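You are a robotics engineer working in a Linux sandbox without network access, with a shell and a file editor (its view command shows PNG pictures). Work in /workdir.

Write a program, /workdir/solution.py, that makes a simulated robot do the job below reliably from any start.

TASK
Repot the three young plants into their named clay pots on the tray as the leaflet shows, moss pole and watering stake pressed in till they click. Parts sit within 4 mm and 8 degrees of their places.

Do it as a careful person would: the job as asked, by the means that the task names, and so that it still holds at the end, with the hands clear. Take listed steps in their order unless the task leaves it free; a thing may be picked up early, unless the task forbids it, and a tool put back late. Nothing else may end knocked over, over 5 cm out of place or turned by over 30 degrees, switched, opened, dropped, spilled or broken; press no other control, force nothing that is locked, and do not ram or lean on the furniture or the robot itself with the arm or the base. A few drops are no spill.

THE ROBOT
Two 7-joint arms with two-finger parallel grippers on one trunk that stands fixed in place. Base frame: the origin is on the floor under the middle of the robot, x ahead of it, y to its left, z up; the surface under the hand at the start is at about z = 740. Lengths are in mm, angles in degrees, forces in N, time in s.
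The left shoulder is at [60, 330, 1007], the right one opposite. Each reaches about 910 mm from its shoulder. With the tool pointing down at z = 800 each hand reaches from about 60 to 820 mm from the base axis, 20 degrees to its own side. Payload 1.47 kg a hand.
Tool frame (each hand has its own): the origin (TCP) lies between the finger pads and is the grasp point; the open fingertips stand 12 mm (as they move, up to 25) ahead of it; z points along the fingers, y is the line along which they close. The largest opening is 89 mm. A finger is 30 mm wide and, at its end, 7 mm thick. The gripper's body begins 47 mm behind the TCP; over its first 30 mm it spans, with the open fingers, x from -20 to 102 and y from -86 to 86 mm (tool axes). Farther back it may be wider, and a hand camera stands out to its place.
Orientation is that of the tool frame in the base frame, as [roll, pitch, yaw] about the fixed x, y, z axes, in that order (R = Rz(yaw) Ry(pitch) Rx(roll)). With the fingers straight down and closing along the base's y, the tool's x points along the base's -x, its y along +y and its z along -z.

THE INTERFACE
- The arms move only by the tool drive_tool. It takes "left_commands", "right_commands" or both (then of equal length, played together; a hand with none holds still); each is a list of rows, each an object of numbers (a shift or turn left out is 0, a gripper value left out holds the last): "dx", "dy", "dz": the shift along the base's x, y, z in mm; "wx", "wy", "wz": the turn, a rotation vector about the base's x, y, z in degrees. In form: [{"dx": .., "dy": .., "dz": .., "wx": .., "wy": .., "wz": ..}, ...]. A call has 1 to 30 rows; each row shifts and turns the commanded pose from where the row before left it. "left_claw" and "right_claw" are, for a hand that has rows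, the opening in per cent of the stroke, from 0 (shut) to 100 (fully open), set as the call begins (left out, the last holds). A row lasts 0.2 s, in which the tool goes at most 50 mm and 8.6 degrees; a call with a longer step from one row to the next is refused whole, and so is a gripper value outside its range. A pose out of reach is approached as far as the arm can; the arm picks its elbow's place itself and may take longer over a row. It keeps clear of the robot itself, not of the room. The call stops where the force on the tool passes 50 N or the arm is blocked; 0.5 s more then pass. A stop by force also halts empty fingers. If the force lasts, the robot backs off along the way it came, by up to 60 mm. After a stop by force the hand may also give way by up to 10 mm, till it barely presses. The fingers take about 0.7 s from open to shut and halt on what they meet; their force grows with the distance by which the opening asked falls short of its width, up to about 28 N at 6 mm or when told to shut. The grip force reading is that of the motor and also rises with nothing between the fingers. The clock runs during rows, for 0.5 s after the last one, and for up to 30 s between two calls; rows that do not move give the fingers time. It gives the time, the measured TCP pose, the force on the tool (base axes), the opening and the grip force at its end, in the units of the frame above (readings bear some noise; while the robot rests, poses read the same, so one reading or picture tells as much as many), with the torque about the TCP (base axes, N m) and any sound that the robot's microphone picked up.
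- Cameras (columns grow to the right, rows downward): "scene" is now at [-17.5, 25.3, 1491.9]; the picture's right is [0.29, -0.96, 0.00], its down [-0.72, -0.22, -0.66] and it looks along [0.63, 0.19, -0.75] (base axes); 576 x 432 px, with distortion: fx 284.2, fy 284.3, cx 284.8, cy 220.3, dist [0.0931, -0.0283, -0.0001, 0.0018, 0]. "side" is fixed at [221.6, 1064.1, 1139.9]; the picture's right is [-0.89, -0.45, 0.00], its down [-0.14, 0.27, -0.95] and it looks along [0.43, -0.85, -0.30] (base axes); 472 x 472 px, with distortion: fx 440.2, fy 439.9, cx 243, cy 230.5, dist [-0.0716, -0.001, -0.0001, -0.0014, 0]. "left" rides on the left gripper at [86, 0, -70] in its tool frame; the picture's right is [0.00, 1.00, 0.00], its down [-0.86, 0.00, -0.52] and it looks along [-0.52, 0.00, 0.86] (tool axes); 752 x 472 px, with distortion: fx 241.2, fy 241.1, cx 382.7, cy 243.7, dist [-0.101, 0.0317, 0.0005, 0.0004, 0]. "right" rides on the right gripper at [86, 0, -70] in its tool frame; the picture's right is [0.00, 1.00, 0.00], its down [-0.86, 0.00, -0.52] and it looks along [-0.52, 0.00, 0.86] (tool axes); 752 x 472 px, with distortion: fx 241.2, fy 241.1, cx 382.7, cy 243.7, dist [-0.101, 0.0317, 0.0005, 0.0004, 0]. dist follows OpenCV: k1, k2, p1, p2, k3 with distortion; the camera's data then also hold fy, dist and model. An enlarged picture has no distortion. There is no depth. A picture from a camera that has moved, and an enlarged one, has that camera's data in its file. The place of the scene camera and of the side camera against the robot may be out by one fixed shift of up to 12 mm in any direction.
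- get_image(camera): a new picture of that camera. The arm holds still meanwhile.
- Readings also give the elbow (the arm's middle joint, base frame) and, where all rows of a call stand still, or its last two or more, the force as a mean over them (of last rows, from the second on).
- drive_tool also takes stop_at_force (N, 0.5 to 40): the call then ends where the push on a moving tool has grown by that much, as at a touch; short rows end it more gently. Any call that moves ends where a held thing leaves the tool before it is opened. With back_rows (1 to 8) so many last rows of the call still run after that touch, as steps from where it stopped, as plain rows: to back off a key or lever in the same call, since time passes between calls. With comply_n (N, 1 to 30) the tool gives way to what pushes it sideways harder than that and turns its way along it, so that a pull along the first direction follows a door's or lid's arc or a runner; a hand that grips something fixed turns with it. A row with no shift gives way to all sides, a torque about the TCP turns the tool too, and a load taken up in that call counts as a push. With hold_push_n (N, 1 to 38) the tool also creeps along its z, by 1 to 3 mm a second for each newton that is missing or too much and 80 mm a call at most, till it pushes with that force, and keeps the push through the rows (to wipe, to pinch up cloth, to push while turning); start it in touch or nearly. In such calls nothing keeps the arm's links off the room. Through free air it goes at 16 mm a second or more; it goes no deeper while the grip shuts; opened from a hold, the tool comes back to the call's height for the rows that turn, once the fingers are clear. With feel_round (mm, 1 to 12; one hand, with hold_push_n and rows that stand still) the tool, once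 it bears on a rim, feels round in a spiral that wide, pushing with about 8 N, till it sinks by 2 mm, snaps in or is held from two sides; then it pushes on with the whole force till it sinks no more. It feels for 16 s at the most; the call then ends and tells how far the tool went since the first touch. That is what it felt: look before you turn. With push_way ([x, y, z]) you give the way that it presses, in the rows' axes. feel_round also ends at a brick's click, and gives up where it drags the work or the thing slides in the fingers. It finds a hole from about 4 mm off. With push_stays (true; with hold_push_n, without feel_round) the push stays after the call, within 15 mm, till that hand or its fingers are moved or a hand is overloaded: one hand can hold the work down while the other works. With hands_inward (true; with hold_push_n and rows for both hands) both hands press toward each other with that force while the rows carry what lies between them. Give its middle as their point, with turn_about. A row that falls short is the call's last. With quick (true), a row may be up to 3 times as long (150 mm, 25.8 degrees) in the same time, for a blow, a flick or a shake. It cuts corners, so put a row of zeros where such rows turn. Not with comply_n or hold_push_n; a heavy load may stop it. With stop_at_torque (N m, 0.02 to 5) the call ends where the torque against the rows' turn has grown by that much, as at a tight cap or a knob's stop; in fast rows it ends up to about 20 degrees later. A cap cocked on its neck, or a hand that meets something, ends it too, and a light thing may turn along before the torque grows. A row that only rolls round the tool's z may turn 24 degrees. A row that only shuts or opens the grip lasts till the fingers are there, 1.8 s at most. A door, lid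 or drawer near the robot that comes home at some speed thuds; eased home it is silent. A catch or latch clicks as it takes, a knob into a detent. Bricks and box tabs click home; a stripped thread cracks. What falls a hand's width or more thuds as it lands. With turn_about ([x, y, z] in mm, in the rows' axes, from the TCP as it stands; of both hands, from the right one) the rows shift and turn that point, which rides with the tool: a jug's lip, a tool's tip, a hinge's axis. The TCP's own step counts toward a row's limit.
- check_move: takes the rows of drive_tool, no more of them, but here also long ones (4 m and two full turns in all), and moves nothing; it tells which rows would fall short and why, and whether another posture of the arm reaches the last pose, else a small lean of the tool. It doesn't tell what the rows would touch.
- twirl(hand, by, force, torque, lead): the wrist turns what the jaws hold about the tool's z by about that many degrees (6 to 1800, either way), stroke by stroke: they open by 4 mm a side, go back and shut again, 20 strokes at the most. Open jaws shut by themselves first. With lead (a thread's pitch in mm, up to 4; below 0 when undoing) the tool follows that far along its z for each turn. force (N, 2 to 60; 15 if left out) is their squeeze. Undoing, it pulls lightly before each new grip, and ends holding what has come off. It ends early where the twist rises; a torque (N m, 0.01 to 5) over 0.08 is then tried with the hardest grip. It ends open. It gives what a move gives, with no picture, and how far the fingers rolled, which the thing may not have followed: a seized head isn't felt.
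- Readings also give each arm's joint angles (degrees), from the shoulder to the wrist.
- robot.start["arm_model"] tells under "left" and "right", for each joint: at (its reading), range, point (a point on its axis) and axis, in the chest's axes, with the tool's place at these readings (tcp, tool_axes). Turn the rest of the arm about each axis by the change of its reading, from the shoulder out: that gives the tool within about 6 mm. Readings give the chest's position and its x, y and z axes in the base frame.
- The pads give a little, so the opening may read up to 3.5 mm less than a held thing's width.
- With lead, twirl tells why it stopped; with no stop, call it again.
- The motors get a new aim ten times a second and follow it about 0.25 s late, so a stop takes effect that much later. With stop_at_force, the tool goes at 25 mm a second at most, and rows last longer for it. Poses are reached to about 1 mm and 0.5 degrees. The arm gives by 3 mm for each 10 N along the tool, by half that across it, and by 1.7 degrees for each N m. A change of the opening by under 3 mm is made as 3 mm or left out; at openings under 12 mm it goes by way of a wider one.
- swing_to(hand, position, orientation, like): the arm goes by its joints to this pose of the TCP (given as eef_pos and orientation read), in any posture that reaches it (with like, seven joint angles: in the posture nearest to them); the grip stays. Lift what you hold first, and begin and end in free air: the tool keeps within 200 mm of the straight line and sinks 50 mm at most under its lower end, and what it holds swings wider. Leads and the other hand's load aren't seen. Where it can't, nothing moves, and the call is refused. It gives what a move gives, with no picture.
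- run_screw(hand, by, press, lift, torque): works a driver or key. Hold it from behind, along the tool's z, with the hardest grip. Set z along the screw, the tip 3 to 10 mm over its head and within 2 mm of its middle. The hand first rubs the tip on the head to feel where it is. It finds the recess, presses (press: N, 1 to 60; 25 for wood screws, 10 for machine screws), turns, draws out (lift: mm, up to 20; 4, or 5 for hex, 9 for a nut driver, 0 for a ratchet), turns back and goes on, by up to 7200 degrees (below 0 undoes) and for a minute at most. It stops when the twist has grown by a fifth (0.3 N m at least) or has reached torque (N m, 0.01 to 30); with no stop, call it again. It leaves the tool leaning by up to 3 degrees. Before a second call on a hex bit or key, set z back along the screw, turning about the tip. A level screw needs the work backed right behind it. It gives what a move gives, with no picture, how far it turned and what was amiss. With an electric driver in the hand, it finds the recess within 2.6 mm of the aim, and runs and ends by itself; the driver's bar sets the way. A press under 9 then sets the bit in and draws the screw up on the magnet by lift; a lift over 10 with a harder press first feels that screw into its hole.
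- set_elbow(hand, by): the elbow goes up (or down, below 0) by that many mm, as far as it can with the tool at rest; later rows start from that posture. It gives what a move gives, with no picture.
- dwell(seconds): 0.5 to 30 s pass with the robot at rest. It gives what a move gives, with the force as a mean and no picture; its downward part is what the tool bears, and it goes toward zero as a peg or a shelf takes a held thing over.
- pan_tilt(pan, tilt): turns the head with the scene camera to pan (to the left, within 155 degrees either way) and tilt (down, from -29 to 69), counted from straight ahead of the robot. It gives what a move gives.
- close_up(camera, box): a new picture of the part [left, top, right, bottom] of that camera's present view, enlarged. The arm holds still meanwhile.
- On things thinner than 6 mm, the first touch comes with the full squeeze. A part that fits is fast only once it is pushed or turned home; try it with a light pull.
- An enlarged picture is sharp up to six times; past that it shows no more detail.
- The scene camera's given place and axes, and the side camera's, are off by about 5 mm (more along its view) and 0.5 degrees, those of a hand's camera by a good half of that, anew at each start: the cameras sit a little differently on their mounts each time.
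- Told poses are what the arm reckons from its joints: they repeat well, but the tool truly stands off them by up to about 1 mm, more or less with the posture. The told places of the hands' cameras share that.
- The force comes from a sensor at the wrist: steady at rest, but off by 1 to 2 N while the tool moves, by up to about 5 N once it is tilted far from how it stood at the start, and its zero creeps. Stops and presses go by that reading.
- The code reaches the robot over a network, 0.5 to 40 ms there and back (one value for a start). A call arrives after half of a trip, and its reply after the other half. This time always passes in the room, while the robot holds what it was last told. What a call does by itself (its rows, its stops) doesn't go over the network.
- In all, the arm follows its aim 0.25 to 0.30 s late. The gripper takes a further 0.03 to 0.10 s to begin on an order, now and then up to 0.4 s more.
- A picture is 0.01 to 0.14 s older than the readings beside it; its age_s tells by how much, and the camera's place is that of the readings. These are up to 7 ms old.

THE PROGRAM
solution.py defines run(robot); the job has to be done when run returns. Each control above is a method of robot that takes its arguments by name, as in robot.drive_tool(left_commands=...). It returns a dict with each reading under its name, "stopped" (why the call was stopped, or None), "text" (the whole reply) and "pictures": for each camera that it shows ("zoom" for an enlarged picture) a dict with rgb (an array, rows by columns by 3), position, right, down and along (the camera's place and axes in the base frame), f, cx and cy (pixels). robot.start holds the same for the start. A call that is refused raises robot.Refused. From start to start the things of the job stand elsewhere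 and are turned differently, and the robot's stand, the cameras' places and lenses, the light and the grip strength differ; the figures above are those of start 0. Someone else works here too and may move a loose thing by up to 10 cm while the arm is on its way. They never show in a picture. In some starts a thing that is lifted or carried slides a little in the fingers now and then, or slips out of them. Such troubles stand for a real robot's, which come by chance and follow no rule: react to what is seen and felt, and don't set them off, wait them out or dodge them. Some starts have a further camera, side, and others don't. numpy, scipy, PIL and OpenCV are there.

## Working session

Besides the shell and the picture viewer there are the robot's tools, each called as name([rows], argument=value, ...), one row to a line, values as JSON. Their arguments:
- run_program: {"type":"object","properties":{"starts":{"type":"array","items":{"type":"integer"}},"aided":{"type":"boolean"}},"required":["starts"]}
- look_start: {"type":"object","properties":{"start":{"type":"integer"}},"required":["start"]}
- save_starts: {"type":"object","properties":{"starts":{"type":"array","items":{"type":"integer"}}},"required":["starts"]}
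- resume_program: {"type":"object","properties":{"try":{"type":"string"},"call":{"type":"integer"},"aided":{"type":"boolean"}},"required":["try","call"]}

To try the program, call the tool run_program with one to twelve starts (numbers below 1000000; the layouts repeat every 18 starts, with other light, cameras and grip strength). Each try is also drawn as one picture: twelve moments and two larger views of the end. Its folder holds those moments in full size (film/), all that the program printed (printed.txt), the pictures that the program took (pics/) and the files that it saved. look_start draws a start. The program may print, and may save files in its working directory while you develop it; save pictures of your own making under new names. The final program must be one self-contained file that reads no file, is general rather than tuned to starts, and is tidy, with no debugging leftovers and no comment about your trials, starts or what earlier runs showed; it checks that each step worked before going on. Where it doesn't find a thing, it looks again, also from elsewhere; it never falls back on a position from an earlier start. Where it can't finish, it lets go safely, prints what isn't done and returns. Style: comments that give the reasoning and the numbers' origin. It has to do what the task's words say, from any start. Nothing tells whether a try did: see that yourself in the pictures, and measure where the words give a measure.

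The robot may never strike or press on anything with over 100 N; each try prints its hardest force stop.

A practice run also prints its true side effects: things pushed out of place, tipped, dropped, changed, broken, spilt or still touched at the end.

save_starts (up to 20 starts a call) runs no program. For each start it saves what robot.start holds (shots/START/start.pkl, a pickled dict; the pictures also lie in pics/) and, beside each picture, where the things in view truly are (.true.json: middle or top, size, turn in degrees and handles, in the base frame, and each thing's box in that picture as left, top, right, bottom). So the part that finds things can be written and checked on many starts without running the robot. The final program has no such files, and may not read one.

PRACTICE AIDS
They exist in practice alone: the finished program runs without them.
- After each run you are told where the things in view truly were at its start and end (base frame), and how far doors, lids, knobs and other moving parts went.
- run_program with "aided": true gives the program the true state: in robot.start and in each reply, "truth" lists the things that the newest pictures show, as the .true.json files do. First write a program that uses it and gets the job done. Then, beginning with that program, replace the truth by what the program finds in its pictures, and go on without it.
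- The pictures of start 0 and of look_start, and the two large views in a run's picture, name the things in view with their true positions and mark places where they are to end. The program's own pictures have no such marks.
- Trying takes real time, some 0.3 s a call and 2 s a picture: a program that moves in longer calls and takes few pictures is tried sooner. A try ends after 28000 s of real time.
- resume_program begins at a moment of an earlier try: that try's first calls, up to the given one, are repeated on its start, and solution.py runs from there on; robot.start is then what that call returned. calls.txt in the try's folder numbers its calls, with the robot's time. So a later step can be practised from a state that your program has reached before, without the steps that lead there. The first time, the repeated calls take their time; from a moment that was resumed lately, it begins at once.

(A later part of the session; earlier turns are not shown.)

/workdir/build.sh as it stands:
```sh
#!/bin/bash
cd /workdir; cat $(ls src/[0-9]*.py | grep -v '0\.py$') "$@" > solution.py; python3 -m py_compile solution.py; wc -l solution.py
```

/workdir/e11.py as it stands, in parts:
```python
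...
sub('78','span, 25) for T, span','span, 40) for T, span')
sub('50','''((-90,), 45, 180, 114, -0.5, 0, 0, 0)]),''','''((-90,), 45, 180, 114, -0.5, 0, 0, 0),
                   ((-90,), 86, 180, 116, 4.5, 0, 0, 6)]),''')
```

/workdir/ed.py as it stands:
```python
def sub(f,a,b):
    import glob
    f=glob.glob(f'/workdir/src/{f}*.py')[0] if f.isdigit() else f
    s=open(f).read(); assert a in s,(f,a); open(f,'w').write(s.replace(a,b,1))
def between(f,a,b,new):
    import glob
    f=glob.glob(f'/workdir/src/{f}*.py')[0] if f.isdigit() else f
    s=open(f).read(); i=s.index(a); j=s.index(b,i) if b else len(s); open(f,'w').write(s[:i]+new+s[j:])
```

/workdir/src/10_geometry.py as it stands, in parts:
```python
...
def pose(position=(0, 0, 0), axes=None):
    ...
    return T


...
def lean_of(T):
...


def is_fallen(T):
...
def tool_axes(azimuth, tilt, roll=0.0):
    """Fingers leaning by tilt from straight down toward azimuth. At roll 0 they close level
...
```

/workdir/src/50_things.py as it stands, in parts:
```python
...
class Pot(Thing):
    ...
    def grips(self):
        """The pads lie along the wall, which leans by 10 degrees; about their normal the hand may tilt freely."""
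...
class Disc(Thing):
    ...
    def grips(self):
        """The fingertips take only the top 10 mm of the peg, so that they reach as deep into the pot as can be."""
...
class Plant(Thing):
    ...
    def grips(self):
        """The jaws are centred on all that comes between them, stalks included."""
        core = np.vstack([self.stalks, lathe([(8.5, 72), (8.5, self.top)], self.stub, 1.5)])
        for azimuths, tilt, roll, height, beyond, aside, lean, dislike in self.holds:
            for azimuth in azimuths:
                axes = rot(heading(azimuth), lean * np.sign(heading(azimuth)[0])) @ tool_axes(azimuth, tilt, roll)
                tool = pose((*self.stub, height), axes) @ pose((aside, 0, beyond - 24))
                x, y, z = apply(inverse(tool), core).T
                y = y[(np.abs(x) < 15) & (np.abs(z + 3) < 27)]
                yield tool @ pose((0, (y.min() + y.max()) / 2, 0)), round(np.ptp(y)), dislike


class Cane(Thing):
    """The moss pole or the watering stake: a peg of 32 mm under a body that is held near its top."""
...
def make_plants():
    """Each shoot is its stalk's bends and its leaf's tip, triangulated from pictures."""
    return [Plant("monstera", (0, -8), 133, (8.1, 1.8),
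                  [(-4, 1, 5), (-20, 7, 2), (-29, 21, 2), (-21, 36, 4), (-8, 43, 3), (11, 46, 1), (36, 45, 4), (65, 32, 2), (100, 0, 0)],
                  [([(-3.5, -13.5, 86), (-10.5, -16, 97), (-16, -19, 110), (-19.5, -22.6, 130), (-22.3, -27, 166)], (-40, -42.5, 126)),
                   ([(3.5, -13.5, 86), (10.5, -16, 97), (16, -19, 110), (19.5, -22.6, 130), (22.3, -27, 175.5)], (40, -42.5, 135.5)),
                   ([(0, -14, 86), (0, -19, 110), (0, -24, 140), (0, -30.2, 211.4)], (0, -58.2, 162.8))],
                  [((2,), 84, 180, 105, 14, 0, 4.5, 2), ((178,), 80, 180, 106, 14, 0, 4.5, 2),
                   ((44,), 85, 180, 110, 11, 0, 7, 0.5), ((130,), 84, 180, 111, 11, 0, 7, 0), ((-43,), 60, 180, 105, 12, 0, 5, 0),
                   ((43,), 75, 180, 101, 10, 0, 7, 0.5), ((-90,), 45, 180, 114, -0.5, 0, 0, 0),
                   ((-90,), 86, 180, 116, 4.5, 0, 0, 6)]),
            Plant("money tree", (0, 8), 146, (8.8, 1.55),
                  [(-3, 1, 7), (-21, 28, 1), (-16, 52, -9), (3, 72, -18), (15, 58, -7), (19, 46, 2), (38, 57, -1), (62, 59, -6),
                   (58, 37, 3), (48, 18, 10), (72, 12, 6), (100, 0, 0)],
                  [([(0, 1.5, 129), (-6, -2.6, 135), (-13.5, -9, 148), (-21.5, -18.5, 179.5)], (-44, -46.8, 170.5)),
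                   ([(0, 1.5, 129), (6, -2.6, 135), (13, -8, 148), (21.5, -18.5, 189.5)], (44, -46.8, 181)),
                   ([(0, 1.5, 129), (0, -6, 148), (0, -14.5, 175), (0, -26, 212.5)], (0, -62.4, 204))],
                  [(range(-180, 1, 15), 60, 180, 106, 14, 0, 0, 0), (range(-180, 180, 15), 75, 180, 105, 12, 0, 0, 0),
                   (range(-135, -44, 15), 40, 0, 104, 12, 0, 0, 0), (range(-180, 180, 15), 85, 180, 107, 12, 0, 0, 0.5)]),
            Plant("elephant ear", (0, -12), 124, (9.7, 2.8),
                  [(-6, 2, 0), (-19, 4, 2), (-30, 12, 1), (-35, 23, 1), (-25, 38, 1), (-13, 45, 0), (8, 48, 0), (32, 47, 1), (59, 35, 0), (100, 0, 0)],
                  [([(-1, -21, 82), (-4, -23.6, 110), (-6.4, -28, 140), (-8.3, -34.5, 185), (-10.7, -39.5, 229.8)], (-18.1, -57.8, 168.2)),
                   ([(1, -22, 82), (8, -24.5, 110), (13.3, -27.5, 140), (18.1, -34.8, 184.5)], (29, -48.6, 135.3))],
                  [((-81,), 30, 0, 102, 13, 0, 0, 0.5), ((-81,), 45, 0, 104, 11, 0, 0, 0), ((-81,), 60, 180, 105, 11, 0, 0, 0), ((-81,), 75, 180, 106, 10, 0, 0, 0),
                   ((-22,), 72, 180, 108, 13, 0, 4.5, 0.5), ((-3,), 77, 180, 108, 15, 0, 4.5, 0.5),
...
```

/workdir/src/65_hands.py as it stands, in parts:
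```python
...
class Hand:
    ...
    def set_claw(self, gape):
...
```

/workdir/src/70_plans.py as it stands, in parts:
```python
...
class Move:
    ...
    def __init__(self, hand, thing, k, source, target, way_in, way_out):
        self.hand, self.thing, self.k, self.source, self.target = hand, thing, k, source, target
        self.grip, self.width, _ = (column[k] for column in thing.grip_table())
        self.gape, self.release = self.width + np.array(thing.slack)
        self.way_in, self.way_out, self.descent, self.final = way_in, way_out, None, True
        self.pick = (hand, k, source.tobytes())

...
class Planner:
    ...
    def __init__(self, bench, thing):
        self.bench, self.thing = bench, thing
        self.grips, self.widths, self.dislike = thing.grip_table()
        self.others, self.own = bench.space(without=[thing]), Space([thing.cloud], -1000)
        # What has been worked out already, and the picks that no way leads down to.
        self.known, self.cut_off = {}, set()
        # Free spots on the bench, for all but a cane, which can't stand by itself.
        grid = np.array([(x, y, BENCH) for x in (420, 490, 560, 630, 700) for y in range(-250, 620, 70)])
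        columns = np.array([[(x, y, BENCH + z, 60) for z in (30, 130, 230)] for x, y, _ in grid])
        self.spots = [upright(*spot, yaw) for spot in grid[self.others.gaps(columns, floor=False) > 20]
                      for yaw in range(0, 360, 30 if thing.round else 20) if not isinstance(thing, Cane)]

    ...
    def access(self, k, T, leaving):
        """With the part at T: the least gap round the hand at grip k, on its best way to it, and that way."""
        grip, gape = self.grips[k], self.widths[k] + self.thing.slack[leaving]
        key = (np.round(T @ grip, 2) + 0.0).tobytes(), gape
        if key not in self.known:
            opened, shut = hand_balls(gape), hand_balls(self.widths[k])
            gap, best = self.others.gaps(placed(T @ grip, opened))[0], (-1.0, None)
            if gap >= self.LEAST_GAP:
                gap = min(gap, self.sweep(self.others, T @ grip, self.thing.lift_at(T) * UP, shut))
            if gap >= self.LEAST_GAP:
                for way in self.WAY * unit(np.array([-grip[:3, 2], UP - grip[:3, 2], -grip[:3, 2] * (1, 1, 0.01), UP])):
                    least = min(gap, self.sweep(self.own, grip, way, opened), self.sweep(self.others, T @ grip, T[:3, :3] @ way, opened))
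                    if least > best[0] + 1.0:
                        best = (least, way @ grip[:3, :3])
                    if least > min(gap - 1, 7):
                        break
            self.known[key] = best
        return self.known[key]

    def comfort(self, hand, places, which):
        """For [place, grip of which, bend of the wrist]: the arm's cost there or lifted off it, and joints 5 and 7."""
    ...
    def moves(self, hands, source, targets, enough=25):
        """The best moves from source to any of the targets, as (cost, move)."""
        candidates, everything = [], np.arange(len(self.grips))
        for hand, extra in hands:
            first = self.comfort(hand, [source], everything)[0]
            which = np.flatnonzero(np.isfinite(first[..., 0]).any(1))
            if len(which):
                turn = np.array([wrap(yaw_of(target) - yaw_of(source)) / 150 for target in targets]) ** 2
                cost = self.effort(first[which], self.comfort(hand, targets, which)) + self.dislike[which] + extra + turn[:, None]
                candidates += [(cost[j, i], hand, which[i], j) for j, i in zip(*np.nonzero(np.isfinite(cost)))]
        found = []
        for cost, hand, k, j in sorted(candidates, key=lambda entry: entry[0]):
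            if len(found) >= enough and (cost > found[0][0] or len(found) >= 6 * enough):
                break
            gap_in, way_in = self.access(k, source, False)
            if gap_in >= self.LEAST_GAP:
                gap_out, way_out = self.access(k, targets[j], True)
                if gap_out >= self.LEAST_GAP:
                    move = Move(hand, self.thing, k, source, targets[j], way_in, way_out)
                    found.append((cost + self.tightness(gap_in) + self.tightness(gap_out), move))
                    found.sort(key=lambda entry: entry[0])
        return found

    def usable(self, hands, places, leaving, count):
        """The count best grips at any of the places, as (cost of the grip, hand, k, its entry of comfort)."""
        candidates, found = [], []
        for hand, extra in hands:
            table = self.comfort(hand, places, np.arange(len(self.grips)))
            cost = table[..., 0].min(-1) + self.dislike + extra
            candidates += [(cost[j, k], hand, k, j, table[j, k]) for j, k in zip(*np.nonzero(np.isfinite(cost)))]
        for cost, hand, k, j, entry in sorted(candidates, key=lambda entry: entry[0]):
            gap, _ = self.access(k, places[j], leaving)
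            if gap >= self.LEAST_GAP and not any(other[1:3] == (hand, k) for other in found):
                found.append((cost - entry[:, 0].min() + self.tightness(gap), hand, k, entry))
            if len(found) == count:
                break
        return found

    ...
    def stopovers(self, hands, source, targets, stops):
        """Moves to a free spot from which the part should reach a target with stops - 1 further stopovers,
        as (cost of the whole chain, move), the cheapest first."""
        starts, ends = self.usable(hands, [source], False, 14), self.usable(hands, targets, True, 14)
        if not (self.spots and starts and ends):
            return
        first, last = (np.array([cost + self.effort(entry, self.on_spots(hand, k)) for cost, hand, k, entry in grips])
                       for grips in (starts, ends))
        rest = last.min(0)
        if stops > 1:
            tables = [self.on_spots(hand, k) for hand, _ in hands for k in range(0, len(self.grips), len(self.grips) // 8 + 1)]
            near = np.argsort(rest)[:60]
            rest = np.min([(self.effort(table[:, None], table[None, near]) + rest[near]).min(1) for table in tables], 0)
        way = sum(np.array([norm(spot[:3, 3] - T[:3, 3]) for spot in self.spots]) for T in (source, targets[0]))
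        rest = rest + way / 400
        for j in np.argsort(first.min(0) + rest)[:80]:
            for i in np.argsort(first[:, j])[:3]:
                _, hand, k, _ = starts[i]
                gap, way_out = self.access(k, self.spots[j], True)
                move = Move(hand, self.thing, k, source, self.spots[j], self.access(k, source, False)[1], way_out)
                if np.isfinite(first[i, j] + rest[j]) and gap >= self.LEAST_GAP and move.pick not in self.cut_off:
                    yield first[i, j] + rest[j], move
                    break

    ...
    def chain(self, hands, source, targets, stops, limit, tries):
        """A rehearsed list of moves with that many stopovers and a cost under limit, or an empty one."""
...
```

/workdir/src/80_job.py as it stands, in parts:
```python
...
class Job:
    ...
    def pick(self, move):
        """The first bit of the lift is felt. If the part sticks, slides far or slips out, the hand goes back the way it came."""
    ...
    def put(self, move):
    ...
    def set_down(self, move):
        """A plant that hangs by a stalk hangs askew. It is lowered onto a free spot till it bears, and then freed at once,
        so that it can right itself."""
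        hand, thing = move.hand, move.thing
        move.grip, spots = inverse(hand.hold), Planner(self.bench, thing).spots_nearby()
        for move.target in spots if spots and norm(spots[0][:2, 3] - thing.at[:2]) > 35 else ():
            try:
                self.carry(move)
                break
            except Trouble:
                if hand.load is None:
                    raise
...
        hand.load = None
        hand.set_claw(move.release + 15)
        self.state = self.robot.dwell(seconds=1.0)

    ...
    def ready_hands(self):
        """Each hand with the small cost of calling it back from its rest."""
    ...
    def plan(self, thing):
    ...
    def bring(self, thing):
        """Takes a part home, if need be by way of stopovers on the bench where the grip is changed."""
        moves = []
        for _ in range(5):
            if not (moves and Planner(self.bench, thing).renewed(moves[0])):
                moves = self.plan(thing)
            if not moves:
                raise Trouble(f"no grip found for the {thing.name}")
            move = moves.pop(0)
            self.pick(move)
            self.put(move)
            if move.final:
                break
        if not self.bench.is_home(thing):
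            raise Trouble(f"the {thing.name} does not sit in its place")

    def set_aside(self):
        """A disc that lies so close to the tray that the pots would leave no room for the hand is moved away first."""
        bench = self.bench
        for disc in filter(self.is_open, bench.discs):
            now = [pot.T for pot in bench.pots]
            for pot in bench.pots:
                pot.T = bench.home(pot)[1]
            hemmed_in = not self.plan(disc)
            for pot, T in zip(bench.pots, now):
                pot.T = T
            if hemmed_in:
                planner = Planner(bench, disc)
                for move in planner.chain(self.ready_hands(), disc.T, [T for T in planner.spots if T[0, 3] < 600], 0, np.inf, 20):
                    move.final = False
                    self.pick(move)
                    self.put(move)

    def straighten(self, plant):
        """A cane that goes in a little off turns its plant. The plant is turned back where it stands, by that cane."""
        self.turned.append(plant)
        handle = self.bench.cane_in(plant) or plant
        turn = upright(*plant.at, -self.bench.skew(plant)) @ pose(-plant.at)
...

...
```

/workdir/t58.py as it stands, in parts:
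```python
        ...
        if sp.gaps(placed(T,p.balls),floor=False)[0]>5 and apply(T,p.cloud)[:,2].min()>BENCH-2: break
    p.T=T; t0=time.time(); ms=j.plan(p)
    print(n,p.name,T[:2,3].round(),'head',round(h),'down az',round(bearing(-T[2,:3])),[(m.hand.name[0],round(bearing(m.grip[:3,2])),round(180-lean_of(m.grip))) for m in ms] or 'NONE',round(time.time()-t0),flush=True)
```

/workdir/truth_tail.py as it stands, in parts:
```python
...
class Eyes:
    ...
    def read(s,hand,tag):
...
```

```bash
cd /workdir && cat > e12.py <<'EOF'
from ed import *
sub('50','''((-90,), 45, 180, 114, -0.5, 0, 0, 0),
                   ((-90,), 86, 180, 116, 4.5, 0, 0, 6)]),''','''((-90,), 45, 180, 114, -0.5, 0, 0, 0)]),''')
sub('50','''((-3,), 77, 180, 108, 15, 0, 4.5, 0.5),
                   ((99,), 85, 180, 104, 13, 0, 0, 12), ((158, 177), 84, 180, 106, 13, 0, 4.5, 12), ((-125,), 84, 180, 103, 13, 0, 0, 16)])]''','''((-3,), 77, 180, 108, 15, 0, 4.5, 0.5),
                   ((99,), 85, 180, 104, 13, 0, 0, 12)])]''')
sub('50','''        """The jaws are centred on all that comes between them, stalks included."""''','''        """The jaws are centred on all that comes between them, stalks included. The last grips, round the root ball,
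        only serve to stand a fallen plant up."""''')
sub('50','''round(np.ptp(y)), dislike
''','''round(np.ptp(y)), dislike
        for azimuth in range(0, 360, 15):
            yield pose((0, 0, 36), tool_axes(azimuth, 70, 180)) @ pose((0, 0, -8)), 77, np.inf
''')
sub('70','self.gape, self.release = self.width + np.array(thing.slack)','self.gape, self.release = np.minimum(self.width + np.array(thing.slack), Hand.STROKE)')
sub('70','grip, gape = self.grips[k], self.widths[k] + self.thing.slack[leaving]','grip, gape = self.grips[k], min(self.widths[k] + self.thing.slack[leaving], Hand.STROKE)')
sub('70','''        self.others, self.own =''','''        self.usual = np.flatnonzero(np.isfinite(self.dislike))
        self.others, self.own =''')
sub('70','''        candidates, everything = [], np.arange(len(self.grips))
        for hand, extra in hands:
            first = self.comfort(hand, [source], everything)[0]
            which = np.flatnonzero(np.isfinite(first[..., 0]).any(1))
''','''        candidates = []
        for hand, extra in hands:
            first = self.comfort(hand, [source], np.arange(len(self.grips)))[0]
            which = np.flatnonzero(np.isfinite(first[..., 0].min(1) + self.dislike))
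''')
sub('70','''            table = self.comfort(hand, places, np.arange(len(self.grips)))
            cost = table[..., 0].min(-1) + self.dislike + extra
''','''            table = self.comfort(hand, places, self.usual)
            cost = table[..., 0].min(-1) + self.dislike[self.usual] + extra
''')
sub('70','for k in range(0, len(self.grips), len(self.grips) // 8 + 1)]','for k in self.usual[::len(self.usual) // 8 + 1]]')
sub('80','''        moves = []
        for _ in range(5):
''','''        if is_fallen(thing.T):
            self.stand_up(thing)
        moves = []
        for _ in range(5):
''')
sub('80','''    def set_aside(self):''','''    def move_to_spot(self, planner, spots):
        for move in planner.chain(self.ready_hands(), planner.thing.T, spots, 0, np.inf, 20):
            move.final = False
            self.pick(move)
            self.put(move)

    def stand_up(self, plant):
        """Held level by its stub it may swivel under its own weight, so a grip round the root ball is preferred."""
        planner = Planner(self.bench, plant)
        planner.dislike = np.where(np.isfinite(planner.dislike), planner.dislike + 20, 0)
        self.move_to_spot(planner, planner.spots[::2])

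    def set_aside(self):''')
between('80','                for move in planner.chain(self.ready_hands(), disc.T','    def straighten','''                self.move_to_spot(planner, [T for T in planner.spots if T[0, 3] < 600])

''')
sub('80','hand.set_claw(move.release + 15)','hand.set_claw(min(move.release + 15, Hand.STROKE))')
s=open('t58.py').read()
s=s.replace("ms=j.plan(p)","ms=[]; j.pick=ms.append; j.put=lambda m:None; j.stand_up(p)").replace("round(180-lean_of(m.grip)))","round(180-lean_of(m.grip)),m.width,m.target[:2,3].round().tolist())")
open('t58.py','w').write(s)
EOF
python3 e12.py && ./build.sh && (timeout 550 python3 t58.py 1 24 > o10a.txt 2>&1 &) ; timeout 550 python3 t58.py 4 24 0 > o10b.txt 2>&1; sleep 25; cat o10a.txt o10b.txt | sort -k2,2 | sed 's/np.float64//g' | cut -c1-150
```

```text
2197 solution.py
1 elephant ear [435. 536.] head 15 down az 80 [('l', 45, 70, (77.0), [700.0, 380.0])] 9
1 elephant ear [452. 423.] head -92 down az -97 [('l', -105, 70, (77.0), [560.0, 380.0])] 9
3 elephant ear [476. -76.] head 79 down az -121 [('l', -105, 70, (77.0), [560.0, 310.0])] 11
4 elephant ear [508.  91.] head 71 down az 134 [('r', 99, 85, (19.0), [560.0, 240.0])] 2
1 money tree [468. 368.] head -88 down az 154 [('l', 135, 70, (77.0), [560.0, 310.0])] 12
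11 money tree [661. 467.] head 62 down az -151 [('l', -150, 70, (77.0), [560.0, 310.0])] 9
6 money tree [382. 273.] head -10 down az 81 [('l', 105, 70, (77.0), [560.0, 240.0])] 14
9 money tree [469. 358.] head -35 down az 107 [('l', 105, 70, (77.0), [560.0, 380.0])] 14
0 monstera [ 634. -150.] head -167 down az -91 [('l', -90, 45, (17.0), [560.0, 310.0])] 5
10 monstera [549. 150.] head 60 down az 132 [('l', 129, 84, (34.0), [420.0, 100.0])] 2
11 monstera [387. 532.] head -4 down az -156 [('l', -165, 70, (77.0), [560.0, 380.0])] 11
11 monstera [447. 557.] head -57 down az -16 [('l', -45, 70, (77.0), [490.0, 30.0])] 10
12 monstera [431. 141.] head 110 down az -167 [('l', -150, 70, (77.0), [420.0, 590.0])] 9
12 monstera [610. 559.] head 45 down az 173 [('l', 177, 80, (24.0), [490.0, 590.0])] 1
13 monstera [407. 242.] head 4 down az -171 [('l', -150, 70, (77.0), [560.0, 310.0])] 10
13 monstera [446. 483.] head -161 down az 63 [('l', 129, 84, (34.0), [420.0, 520.0])] 3
13 monstera [521. 485.] head -77 down az 75 [('l', 45, 85, (33.0), [560.0, 240.0])] 2
14 monstera [533. 305.] head -167 down az 43 [('l', 45, 85, (33.0), [560.0, 240.0])] 2
16 monstera [506. 535.] head 104 down az -174 [('l', -150, 70, (77.0), [490.0, 590.0])] 11
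16 monstera [615. 374.] head -9 down az 102 NONE 1
17 monstera [637. 365.] head 122 down az 63 [('l', 45, 85, (33.0), [420.0, 520.0])] 2
17 monstera [638. 458.] head -79 down az 8 NONE 4
2 monstera [489.  50.] head 139 down az 30 [('r', -40, 60, (33.0), [490.0, 310.0])] 2
2 monstera [539. 477.] head 51 down az -16 [('l', -15, 70, (77.0), [490.0, 590.0])] 10
2 monstera [541. 394.] head 110 down az 75 NONE 2
3 monstera [416. 455.] head 84 down az -162 [('l', -150, 70, (77.0), [490.0, 590.0])] 10
3 monstera [562. 423.] head 167 down az 96 [('l', 129, 84, (34.0), [490.0, 590.0])] 2
3 monstera [599.  50.] head 74 down az 148 [('l', 129, 84, (34.0), [630.0, 380.0])] 2
5 monstera [ 392. -119.] head 154 down az 61 [('r', 129, 84, (34.0), [490.0, -180.0])] 1
5 monstera [445. 400.] head 66 down az -103 [('l', -90, 70, (77.0), [490.0, 30.0])] 12
8 monstera [487.   4.] head -107 down az 78 [('r', 129, 84, (34.0), [560.0, 100.0])] 2
8 monstera [509. 349.] head 92 down az -4 [('l', -15, 70, (77.0), [560.0, 310.0])] 9
8 monstera [563.  17.] head -170 down az -91 [('l', -75, 70, (77.0), [560.0, 240.0])] 12
9 monstera [404.  60.] head -157 down az 99 [('l', 129, 84, (34.0), [560.0, 240.0])] 2
9 monstera [412. 299.] head 103 down az 0 NONE 2
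9 monstera [429. 414.] head -149 down az 91 [('l', 45, 85, (33.0), [560.0, 240.0])] 3
9 monstera [498. 538.] head -81 down az 45 [('l', 45, 85, (33.0), [560.0, 240.0])] 1
```

```bash
cd /workdir && ls && wc -l src/*.py && cat build.sh && pgrep -af python | head
```

```text
__pycache__
a.png
a10.png
a11.png
a9.png
b.png
ba.py
build.sh
c.png
cal.pkl
calfit.py
carve.py
carved.pkl
cl.py
collect_tail.py
d.png
data.py
dev.py
dist.py
e1.py
e10.py
e11.py
e12.py
e2.py
e3.py
e4.py
e5.py
e6.py
e7.py
e8.py
e9.py
ed.py
exp_tail.py
fake.py
fault_tail.py
grip.py
hist.py
kin0.py
lay.py
lib0.py
lie_028_start1.pkl
lie_028_start28.pkl
lie_029_start30.pkl
lie_029_start32.pkl
lie_tail.py
log_tail.py
m0.png
m1.png
m2.png
mont.py
moves.py
o1
o10.txt
o10a.txt
o10a_old.txt
o10b.txt
o10b_old.txt
o11.txt
o2
o9.txt
old_routes.py
pics
prof.py
rect.py
rectv.py
runs
sh.py
shots
showc.py
solution.py
src
src_old1
src_old2
src_old3
src_old4
src_old5
src_old6
start0
summ.py
survey_tail.py
t1.py
t10.py
t11.py
t12.py
t13.py
t14.py
t15.py
t16.py
t17.py
t18.py
t19.py
t2.py
t20.py
t21.py
t22.py
t23.py
t24.py
t25.py
t26.py
t27.py
t28.py
t29.py
t3.py
t30.py
t31.py
t32.py
t33.py
t34.py
t35.py
t36.py
t37.py
t38.py
t39.py
t4.py
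t40.py
t41.py
t42.py
t43.py
t44.py
t45.py
t46.py
t47.py
t48.py
t49.py
t5.py
t50.py
t51.py
t52.py
t53.py
t54.py
t55.py
t56.py
t57.py
t58.py
t59.py
t6.py
t60.py
t7.py
t8.py
t9.py
t_kin.py
tile.py
tri.py
tri2.py
truth_tail.py
twist_tail.py
    95 src/10_geometry.py
   189 src/20_arm.py
    39 src/30_motion0.py
    62 src/40_camera.py
   144 src/45_fit.py
   340 src/50_things.py
   190 src/60_routes.py
   115 src/65_hands.py
   273 src/70_plans.py
    26 src/72_mount.py
   139 src/74_finding.py
   106 src/76_survey.py
   127 src/78_eyes.py
   391 src/80_job.py
  2236 total
#!/bin/bash
cd /workdir; cat $(ls src/[0-9]*.py | grep -v '0\.py$') "$@" > solution.py; python3 -m py_compile solution.py; wc -l solution.py
9987 timeout 550 python3 t58.py 1 24
```

```bash
cd /workdir && cat src/80_job.py
```

```text
# ---------------------------------------------------------------- the job

class Job:
    ROUNDS = 20

    def __init__(self, robot):
        self.robot, self.state = robot, robot.start
        self.hands = [Hand(self, "left", 1), Hand(self, "right", -1)]
        self.bench = Bench()
        # The move under way, the canes that were heard to click, and an entry for each time a plant was turned.
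        self.move, self.fast, self.turned = None, set(), []

    # ------------------------------------------------------------ the arms in free air

    def routers(self, hand):
        space = self.bench.space(without=[hand.load])
        return [Router(hand.kinematics, space, hand.balls(), ease) for ease in (0.0, 0.4, 1.0)]

    def rise(self, hand):
        legs = next((legs for router in self.routers(hand) for legs, _ in router.climbs(hand.angles, hand.tool)), None)
        if legs is None:
            # Even the slimmest margins leave no way, so it is felt for: back along the fingers, then up.
            hand.feel(hand.tool @ pose((0, 0, -30)), 8.0)
            if hand.feel(shifted(hand.tool, (Router.HIGH - hand.tool[2, 3]) * UP), 8.0) or hand.tool[2, 3] < Router.HIGH - 60:
                raise Trouble(f"no free way up for the {hand.name} hand")
        elif legs:
            hand.follow(legs)

    def swing(self, hand, angles):
        self.rise(hand)
        for goals in ([angles], [hand.kinematics.postures(hand.rest)[0], angles]):
            if all(self.try_swings(hand, goal) for goal in goals):
                return
        raise Trouble(f"no free way to swing the {hand.name} arm")

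    def try_swings(self, hand, goal):
        start = hand.angles
        if np.abs(start - goal).max() < 1:
            return True
        for stops in self.routers(hand)[0].swings(start, goal):
            try:
                for angles in stops:
                    hand.swing(angles)
                return True
            except self.robot.Refused:
                if np.abs(start - hand.angles).max() > 1:
                    break
        return False

    def park(self, hand):
        if not hand.at_rest:
            self.swing(hand, hand.kinematics.postures(hand.rest)[0])

    def park_both(self):
        for hand in self.hands:
            self.park(hand)

    def lead(self, hand, angles):
        """Swings an arm to a posture over the bench, with the other out of its way."""
        self.park(self.hands[hand is self.hands[0]])
        self.swing(hand, angles)

    # ------------------------------------------------------------ one move

    def grasp(self, move):
        hand, thing, self.move = move.hand, move.thing, move
        top, legs, _ = move.descent
        self.lead(hand, top)
        hand.gape = move.gape
        hand.follow(legs, **hand.claw(move.gape))
        self.eyes.find(hand, thing, 15)
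        move.source = thing.T
        hand.exit, grasp, _ = move.pick_poses()
        hand.settle(hand.exit, 2.0)
        if hand.feel(grasp, 5.0):
            raise Trouble(f"the fingers met something on their way to the {thing.name}")
        # Someone may have moved it while the hand came in.
        self.eyes.find(hand, thing, 6)
        move.source = thing.T
        hand.settle(move.pick_poses()[1], 1.0)
        hand.set_claw(0)
        if not move.width - 4.5 < hand.opening < move.width + 14:
            raise Trouble(f"the fingers did not close on the {thing.name}")

    def pick(self, move):
        """The first bit of the lift is felt. If the part sticks, slides far or slips out, the hand goes back the way it came."""
        self.grasp(move)
        hand, thing, (_, grasp, lifted), width = move.hand, move.thing, move.pick_poses(), move.hand.opening
        # The jaws have pushed it to their middle.
        hand.hold = shifted(inverse(hand.tool) @ thing.T, (0, -(inverse(hand.tool) @ grasp)[1, 3], 0))
        if isinstance(thing, Pot):
            self.eyes.unread.add(thing)
        stuck = hand.feel(shifted(hand.tool, (thing.guarded + 4) * UP), 14.0)
        # In a sound grip the opening stays within about 1 mm.
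        if stuck or abs(hand.opening - width) > 1.5 or self.eyes.has_slid(hand, thing):
            if hand.opening > 1:
                hand.feel(grasp, 3.0, 3.0)
            hand.set_claw(move.gape)
            hand.feel(grasp, 4.0)
            raise Trouble(f"the {thing.name} did not come along as it was taken")
        hand.load, hand.exit = thing, None
        hand.glide(lifted)

    def carry(self, move):
        hand, (above, seat, _) = move.hand, move.put_poses()
        ways = (router.carry(hand.angles, hand.tool, above, [seat])[0] for router in self.routers(hand))
        legs = next((legs for legs in ways if legs is not None), None)
        if legs is None:
            raise Trouble(f"no free way to carry the {move.thing.name}")
        for leg in legs:
            hand.follow([leg], (32.0, 7.0))

    def aim(self, move):
        """Takes a look, and gives the tool's pose that puts the load on its target. A lean that the load has taken in
        the fingers is made up for as far as there is room for the hand; the pot's cone rights the rest."""
        hand, thing = move.hand, move.thing
        holder, place = self.bench.home(thing) if move.final else (None, None)
        self.eyes.watch(hand, holder)
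        if move.final:
            move.target = self.bench.home(thing)[1] @ inverse(place) @ move.target
        plain = move.target @ move.grip
        plain = shifted(plain, (move.target - plain @ hand.hold)[:3, 3])
        seats = Leg(move.target @ inverse(hand.hold), plain).at([0, 0.5, 1])
        gaps = self.bench.space([thing]).gaps(placed(seats, hand_balls(move.width)))
        return seats[np.argmax(gaps >= min(gaps[-1] - 1, 1))]

    def lower(self, move):
        """Feels the load down into its place; True if it got there. Where it lands on an edge, it is looked at again
        and tried a little aside."""
        hand, thing = move.hand, move.thing
        above, lift = hand.tool, thing.lift_at(move.target)
        blocked = False
        if lift > thing.guarded + 25:
            seat = self.aim(move)
            hand.settle(shifted(seat, lift * UP), 3.0)
            blocked = hand.feel(shifted(seat, thing.guarded * UP), 6.0)
        for aside in () if blocked else (*np.zeros((2, 3)), *ring(4.0, 0, 6), *ring(7.5, 0, 10)):
            seat = shifted(self.aim(move), aside)
            hand.settle(shifted(seat, thing.guarded * UP), 0.7)
            falls = move.final and thing.drop
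            if not hand.feel(shifted(seat, (0 if falls else -9) * UP), 4.0, 3.0) and not falls:
                break
            if hand.tool[2, 3] < seat[2, 3] + thing.entry or move.target[2, 3] < BENCH + 1:
                return True
            hand.glide(shifted(seat, thing.guarded * UP))
        hand.feel(above, 10.0)
        return False

    @staticmethod
    def press(hand):
        """A cane clicks at 11 to 17 N, and the arm gives by about 1 mm a newton. Where the hand sinks without a click,
        the cane slides in the fingers."""
        height = hand.tool[2, 3]
        for force in (18.0, 22.0, 26.0):
            if not hand.clicked and hand.tool[2, 3] > height - 8:
                hand.feel(shifted(hand.tool, -(force + 8) * UP), force, 1.5)

    def thumb(self, hand, cane):
        """Pushes on the cane's top with the lower edge of the shut fingertips, which needs no friction."""
        axes, start = hand.tool[:3, :3], hand.tool
        edge = axes @ (13 * np.clip(-4 * axes[2, 0], -1, 1), 0, tip_reach(0))
        over = pose(cane.at + (cane.length + 12) * UP - edge, axes)
        beside = shifted(start, max(over[2, 3] - start[2, 3], 0) * UP)
        hand.set_claw(0)
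        if not (hand.feel(beside, 6.0) or hand.feel(over, 6.0)) and hand.feel(shifted(over, -20 * UP), 4.0, 3.0):
            self.press(hand)
            hand.glide(over)
        hand.feel(beside, 6.0)

    def let_go(self, move):
        """The way out is planned from the grip as it was taken, so a hand that has slid goes back there, barely open."""
        hand, thing = move.hand, move.thing
        stand = thing.T if is_fallen(thing.T) else upright(*thing.at[:2], move.target[2, 3], yaw_of(thing.T))
        hand.load, thing.T, planned = None, shifted(stand, -thing.drop * move.final * UP), stand @ move.grip
        if norm((planned - hand.tool)[:3, 3]) > 3.5 or norm(turn_between(planned, hand.tool)) > 2:
            hand.set_claw(min(hand.opening + 10, move.release))
            hand.feel(planned, 4.0)
        hand.exit = hand.tool @ pose(move.way_out)
        self.back_out(hand, move.release)

    @staticmethod
    def back_out(hand, gape):
        goal, hand.exit = hand.exit, None
        hand.set_claw(gape)
        if hand.feel(goal, 8.0):
            raise Trouble(f"the {hand.name} hand met something on its way out")

    def put(self, move):
        hand, thing = move.hand, move.thing
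        self.carry(move)
        hand.clicked, clicks = False, move.final and isinstance(thing, Cane)
        if not (self.lower(move) or self.lower(move)):
            raise Trouble(f"the {thing.name} does not go into its place")
        if clicks:
            self.press(hand)
            if hand.clicked:
                self.fast.add(thing)
        self.let_go(move)
        self.eyes.find(hand, thing, 10)
        if clicks and not hand.clicked:
            self.thumb(hand, thing)
            if not hand.clicked:
                raise Trouble(f"the {thing.name} did not click")
            self.fast.add(thing)

    # ------------------------------------------------------------ after trouble

    def put_back(self, move):
        """Where it came from, else on a free spot nearby; failing that, it is lowered gently where it is."""
        hand, thing, planner = move.hand, move.thing, Planner(self.bench, move.thing)
        move.final = False
        for target in [move.source, *planner.spots_nearby()]:
            way_out = planner.access(move.k, target, True)[1]
            if way_out is not None:
                move.target, move.way_out = target, way_out
                try:
                    return self.put(move)
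                except Trouble:
                    if hand.load is None or hand.slipped:
                        raise
        hand.feel(shifted(hand.tool, (BENCH - 5 - thing.at[2]) * UP), 4.0)
        move.target = thing.T
        return self.let_go(move)

    def set_down(self, move):
        """A plant that hangs by a stalk hangs askew. It is lowered onto a free spot till it bears, and then freed at once,
        so that it can right itself."""
        hand, thing = move.hand, move.thing
        move.grip, spots = inverse(hand.hold), Planner(self.bench, thing).spots_nearby()
        for move.target in spots if spots and norm(spots[0][:2, 3] - thing.at[:2]) > 35 else ():
            try:
                self.carry(move)
                break
            except Trouble:
                if hand.load is None:
                    raise
        hand.feel(shifted(hand.tool, (BENCH - 40 - thing.at[2]) * UP), 3.0, 3.0)
        hand.load = None
        hand.set_claw(min(move.release + 15, Hand.STROKE))
        self.state = self.robot.dwell(seconds=1.0)

    def free_hands(self):
        for hand in self.hands:
            if hand.slipped:
                if hand.load is not None:
                    self.set_down(self.move)
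                hand.slipped = False
                self.eyes.seek(hand, self.move)
            elif hand.load is not None:
                self.put_back(self.move)
            elif hand.exit is not None:
                self.back_out(hand, self.move.gape)

    # ------------------------------------------------------------ the steps

    def ready_hands(self):
        """Each hand with the small cost of calling it back from its rest."""
        return [(hand, 0.5 * hand.at_rest) for hand in self.hands]

    def plan(self, thing):
        place = self.bench.home(thing)[1]
        return Planner(self.bench, thing).choose(self.ready_hands(), [place @ upright(0, 0, thing.drop, turn) for turn in thing.turns])

    def bring(self, thing):
        """Takes a part home, if need be by way of stopovers on the bench where the grip is changed."""
        if is_fallen(thing.T):
            self.stand_up(thing)
        moves = []
        for _ in range(5):
            if not (moves and Planner(self.bench, thing).renewed(moves[0])):
                moves = self.plan(thing)
            if not moves:
                raise Trouble(f"no grip found for the {thing.name}")
            move = moves.pop(0)
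            self.pick(move)
            self.put(move)
            if move.final:
                break
        if not self.bench.is_home(thing):
            raise Trouble(f"the {thing.name} does not sit in its place")

    def move_to_spot(self, planner, spots):
        for move in planner.chain(self.ready_hands(), planner.thing.T, spots, 0, np.inf, 20):
            move.final = False
            self.pick(move)
            self.put(move)

    def stand_up(self, plant):
        """Held level by its stub it may swivel under its own weight, so a grip round the root ball is preferred."""
        planner = Planner(self.bench, plant)
        planner.dislike = np.where(np.isfinite(planner.dislike), planner.dislike + 20, 0)
        self.move_to_spot(planner, planner.spots[::2])

    def set_aside(self):
        """A disc that lies so close to the tray that the pots would leave no room for the hand is moved away first."""
        bench = self.bench
        for disc in filter(self.is_open, bench.discs):
            now = [pot.T for pot in bench.pots]
            for pot in bench.pots:
                pot.T = bench.home(pot)[1]
            hemmed_in = not self.plan(disc)
            for pot, T in zip(bench.pots, now):
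                pot.T = T
            if hemmed_in:
                planner = Planner(bench, disc)
                self.move_to_spot(planner, [T for T in planner.spots if T[0, 3] < 600])

    def straighten(self, plant):
        """A cane that goes in a little off turns its plant. The plant is turned back where it stands, by that cane."""
        self.turned.append(plant)
        handle = self.bench.cane_in(plant) or plant
        turn = upright(*plant.at, -self.bench.skew(plant)) @ pose(-plant.at)
        for move in Planner(self.bench, handle).chain(self.ready_hands(), handle.T, [turn @ handle.T], 0, np.inf, 20):
            self.grasp(move)
            move.hand.feel(turn @ move.hand.tool, 8.0, 1.0)
            for thing in {plant, handle}:
                thing.T = turn @ thing.T
            move.hand.exit = move.hand.tool @ pose(move.way_out)
            self.back_out(move.hand, move.release)

    def is_open(self, thing):
        """A plant with a cane in it is not taken out again for its yaw."""
        angle = 180.0 if self.bench.cane_in(thing) else 12.0
        return not self.bench.is_home(thing, angle=angle) or isinstance(thing, Cane) and thing not in self.fast

    def open_parts(self):
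        """What is still to do, in the leaflet's order. The plants go in from the right, which leaves the hands most room."""
        bench = self.bench
        return [thing for thing in (*bench.pots, *bench.discs, *bench.plants[::-1], *bench.canes) if self.is_open(thing)]

    def place_pots(self):
        """Their labels are read before, and again in the rings, where a pot that has turned in the fingers is set right."""
        bench = self.bench
        self.eyes.read_labels()
        if any(map(self.is_open, bench.pots)):
            self.set_aside()
        for angle in (6.0, 5.0, 6.0):
            for pot, plant in zip(bench.pots, bench.plants):
                if not bench.is_home(pot, angle=angle) and (self.is_open(pot) or self.is_open(plant)):
                    self.bring(pot)
            self.eyes.read_labels()

    def do_steps(self):
        self.place_pots()
        for thing in self.open_parts():
            self.bring(thing)
            # The task allows 4 mm and 8 degrees, of which the measuring takes some.
            if isinstance(thing, Plant) and not self.bench.is_home(thing, 3.5, 5.0):
                self.bring(thing)

    def work(self):
        """Round by round: look at all, then do what is open. Trouble ends a round; the same one thrice ends the work."""
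        troubles = []
        for _ in range(self.ROUNDS):
            try:
                self.free_hands()
                self.eyes.survey()
                if self.open_parts():
                    self.do_steps()
                    continue
                # From overhead a plant's yaw is seen to within 3 degrees.
                askew = [plant for plant in self.bench.plants if abs(self.bench.skew(plant)) > 5 and self.turned.count(plant) < 2]
                if not askew:
                    return
                for plant in askew:
                    self.straighten(plant)
            except (Trouble, self.robot.Refused) as trouble:
                print(f"Looking again, as {trouble}.")
                troubles.append(str(trouble))
                if self.move is not None:
                    self.move.thing.shun(self.move.k)
                if troubles.count(str(trouble)) == 3:
                    return

    def withdraw(self):
        for step in (self.free_hands, *(partial(self.park, hand) for hand in self.hands)):
            try:
                step()
            except (Trouble, self.robot.Refused) as trouble:
                print(f"While withdrawing: {trouble}.")


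def run(robot):
    job = Job(robot)
    job.work()
    job.withdraw()
    left = job.open_parts() or [plant for plant in job.bench.plants if abs(job.bench.skew(plant)) > 8]
    print("Not in place: " + ", ".join(thing.name for thing in left) + "." if left else "All three plants are repotted.")
```

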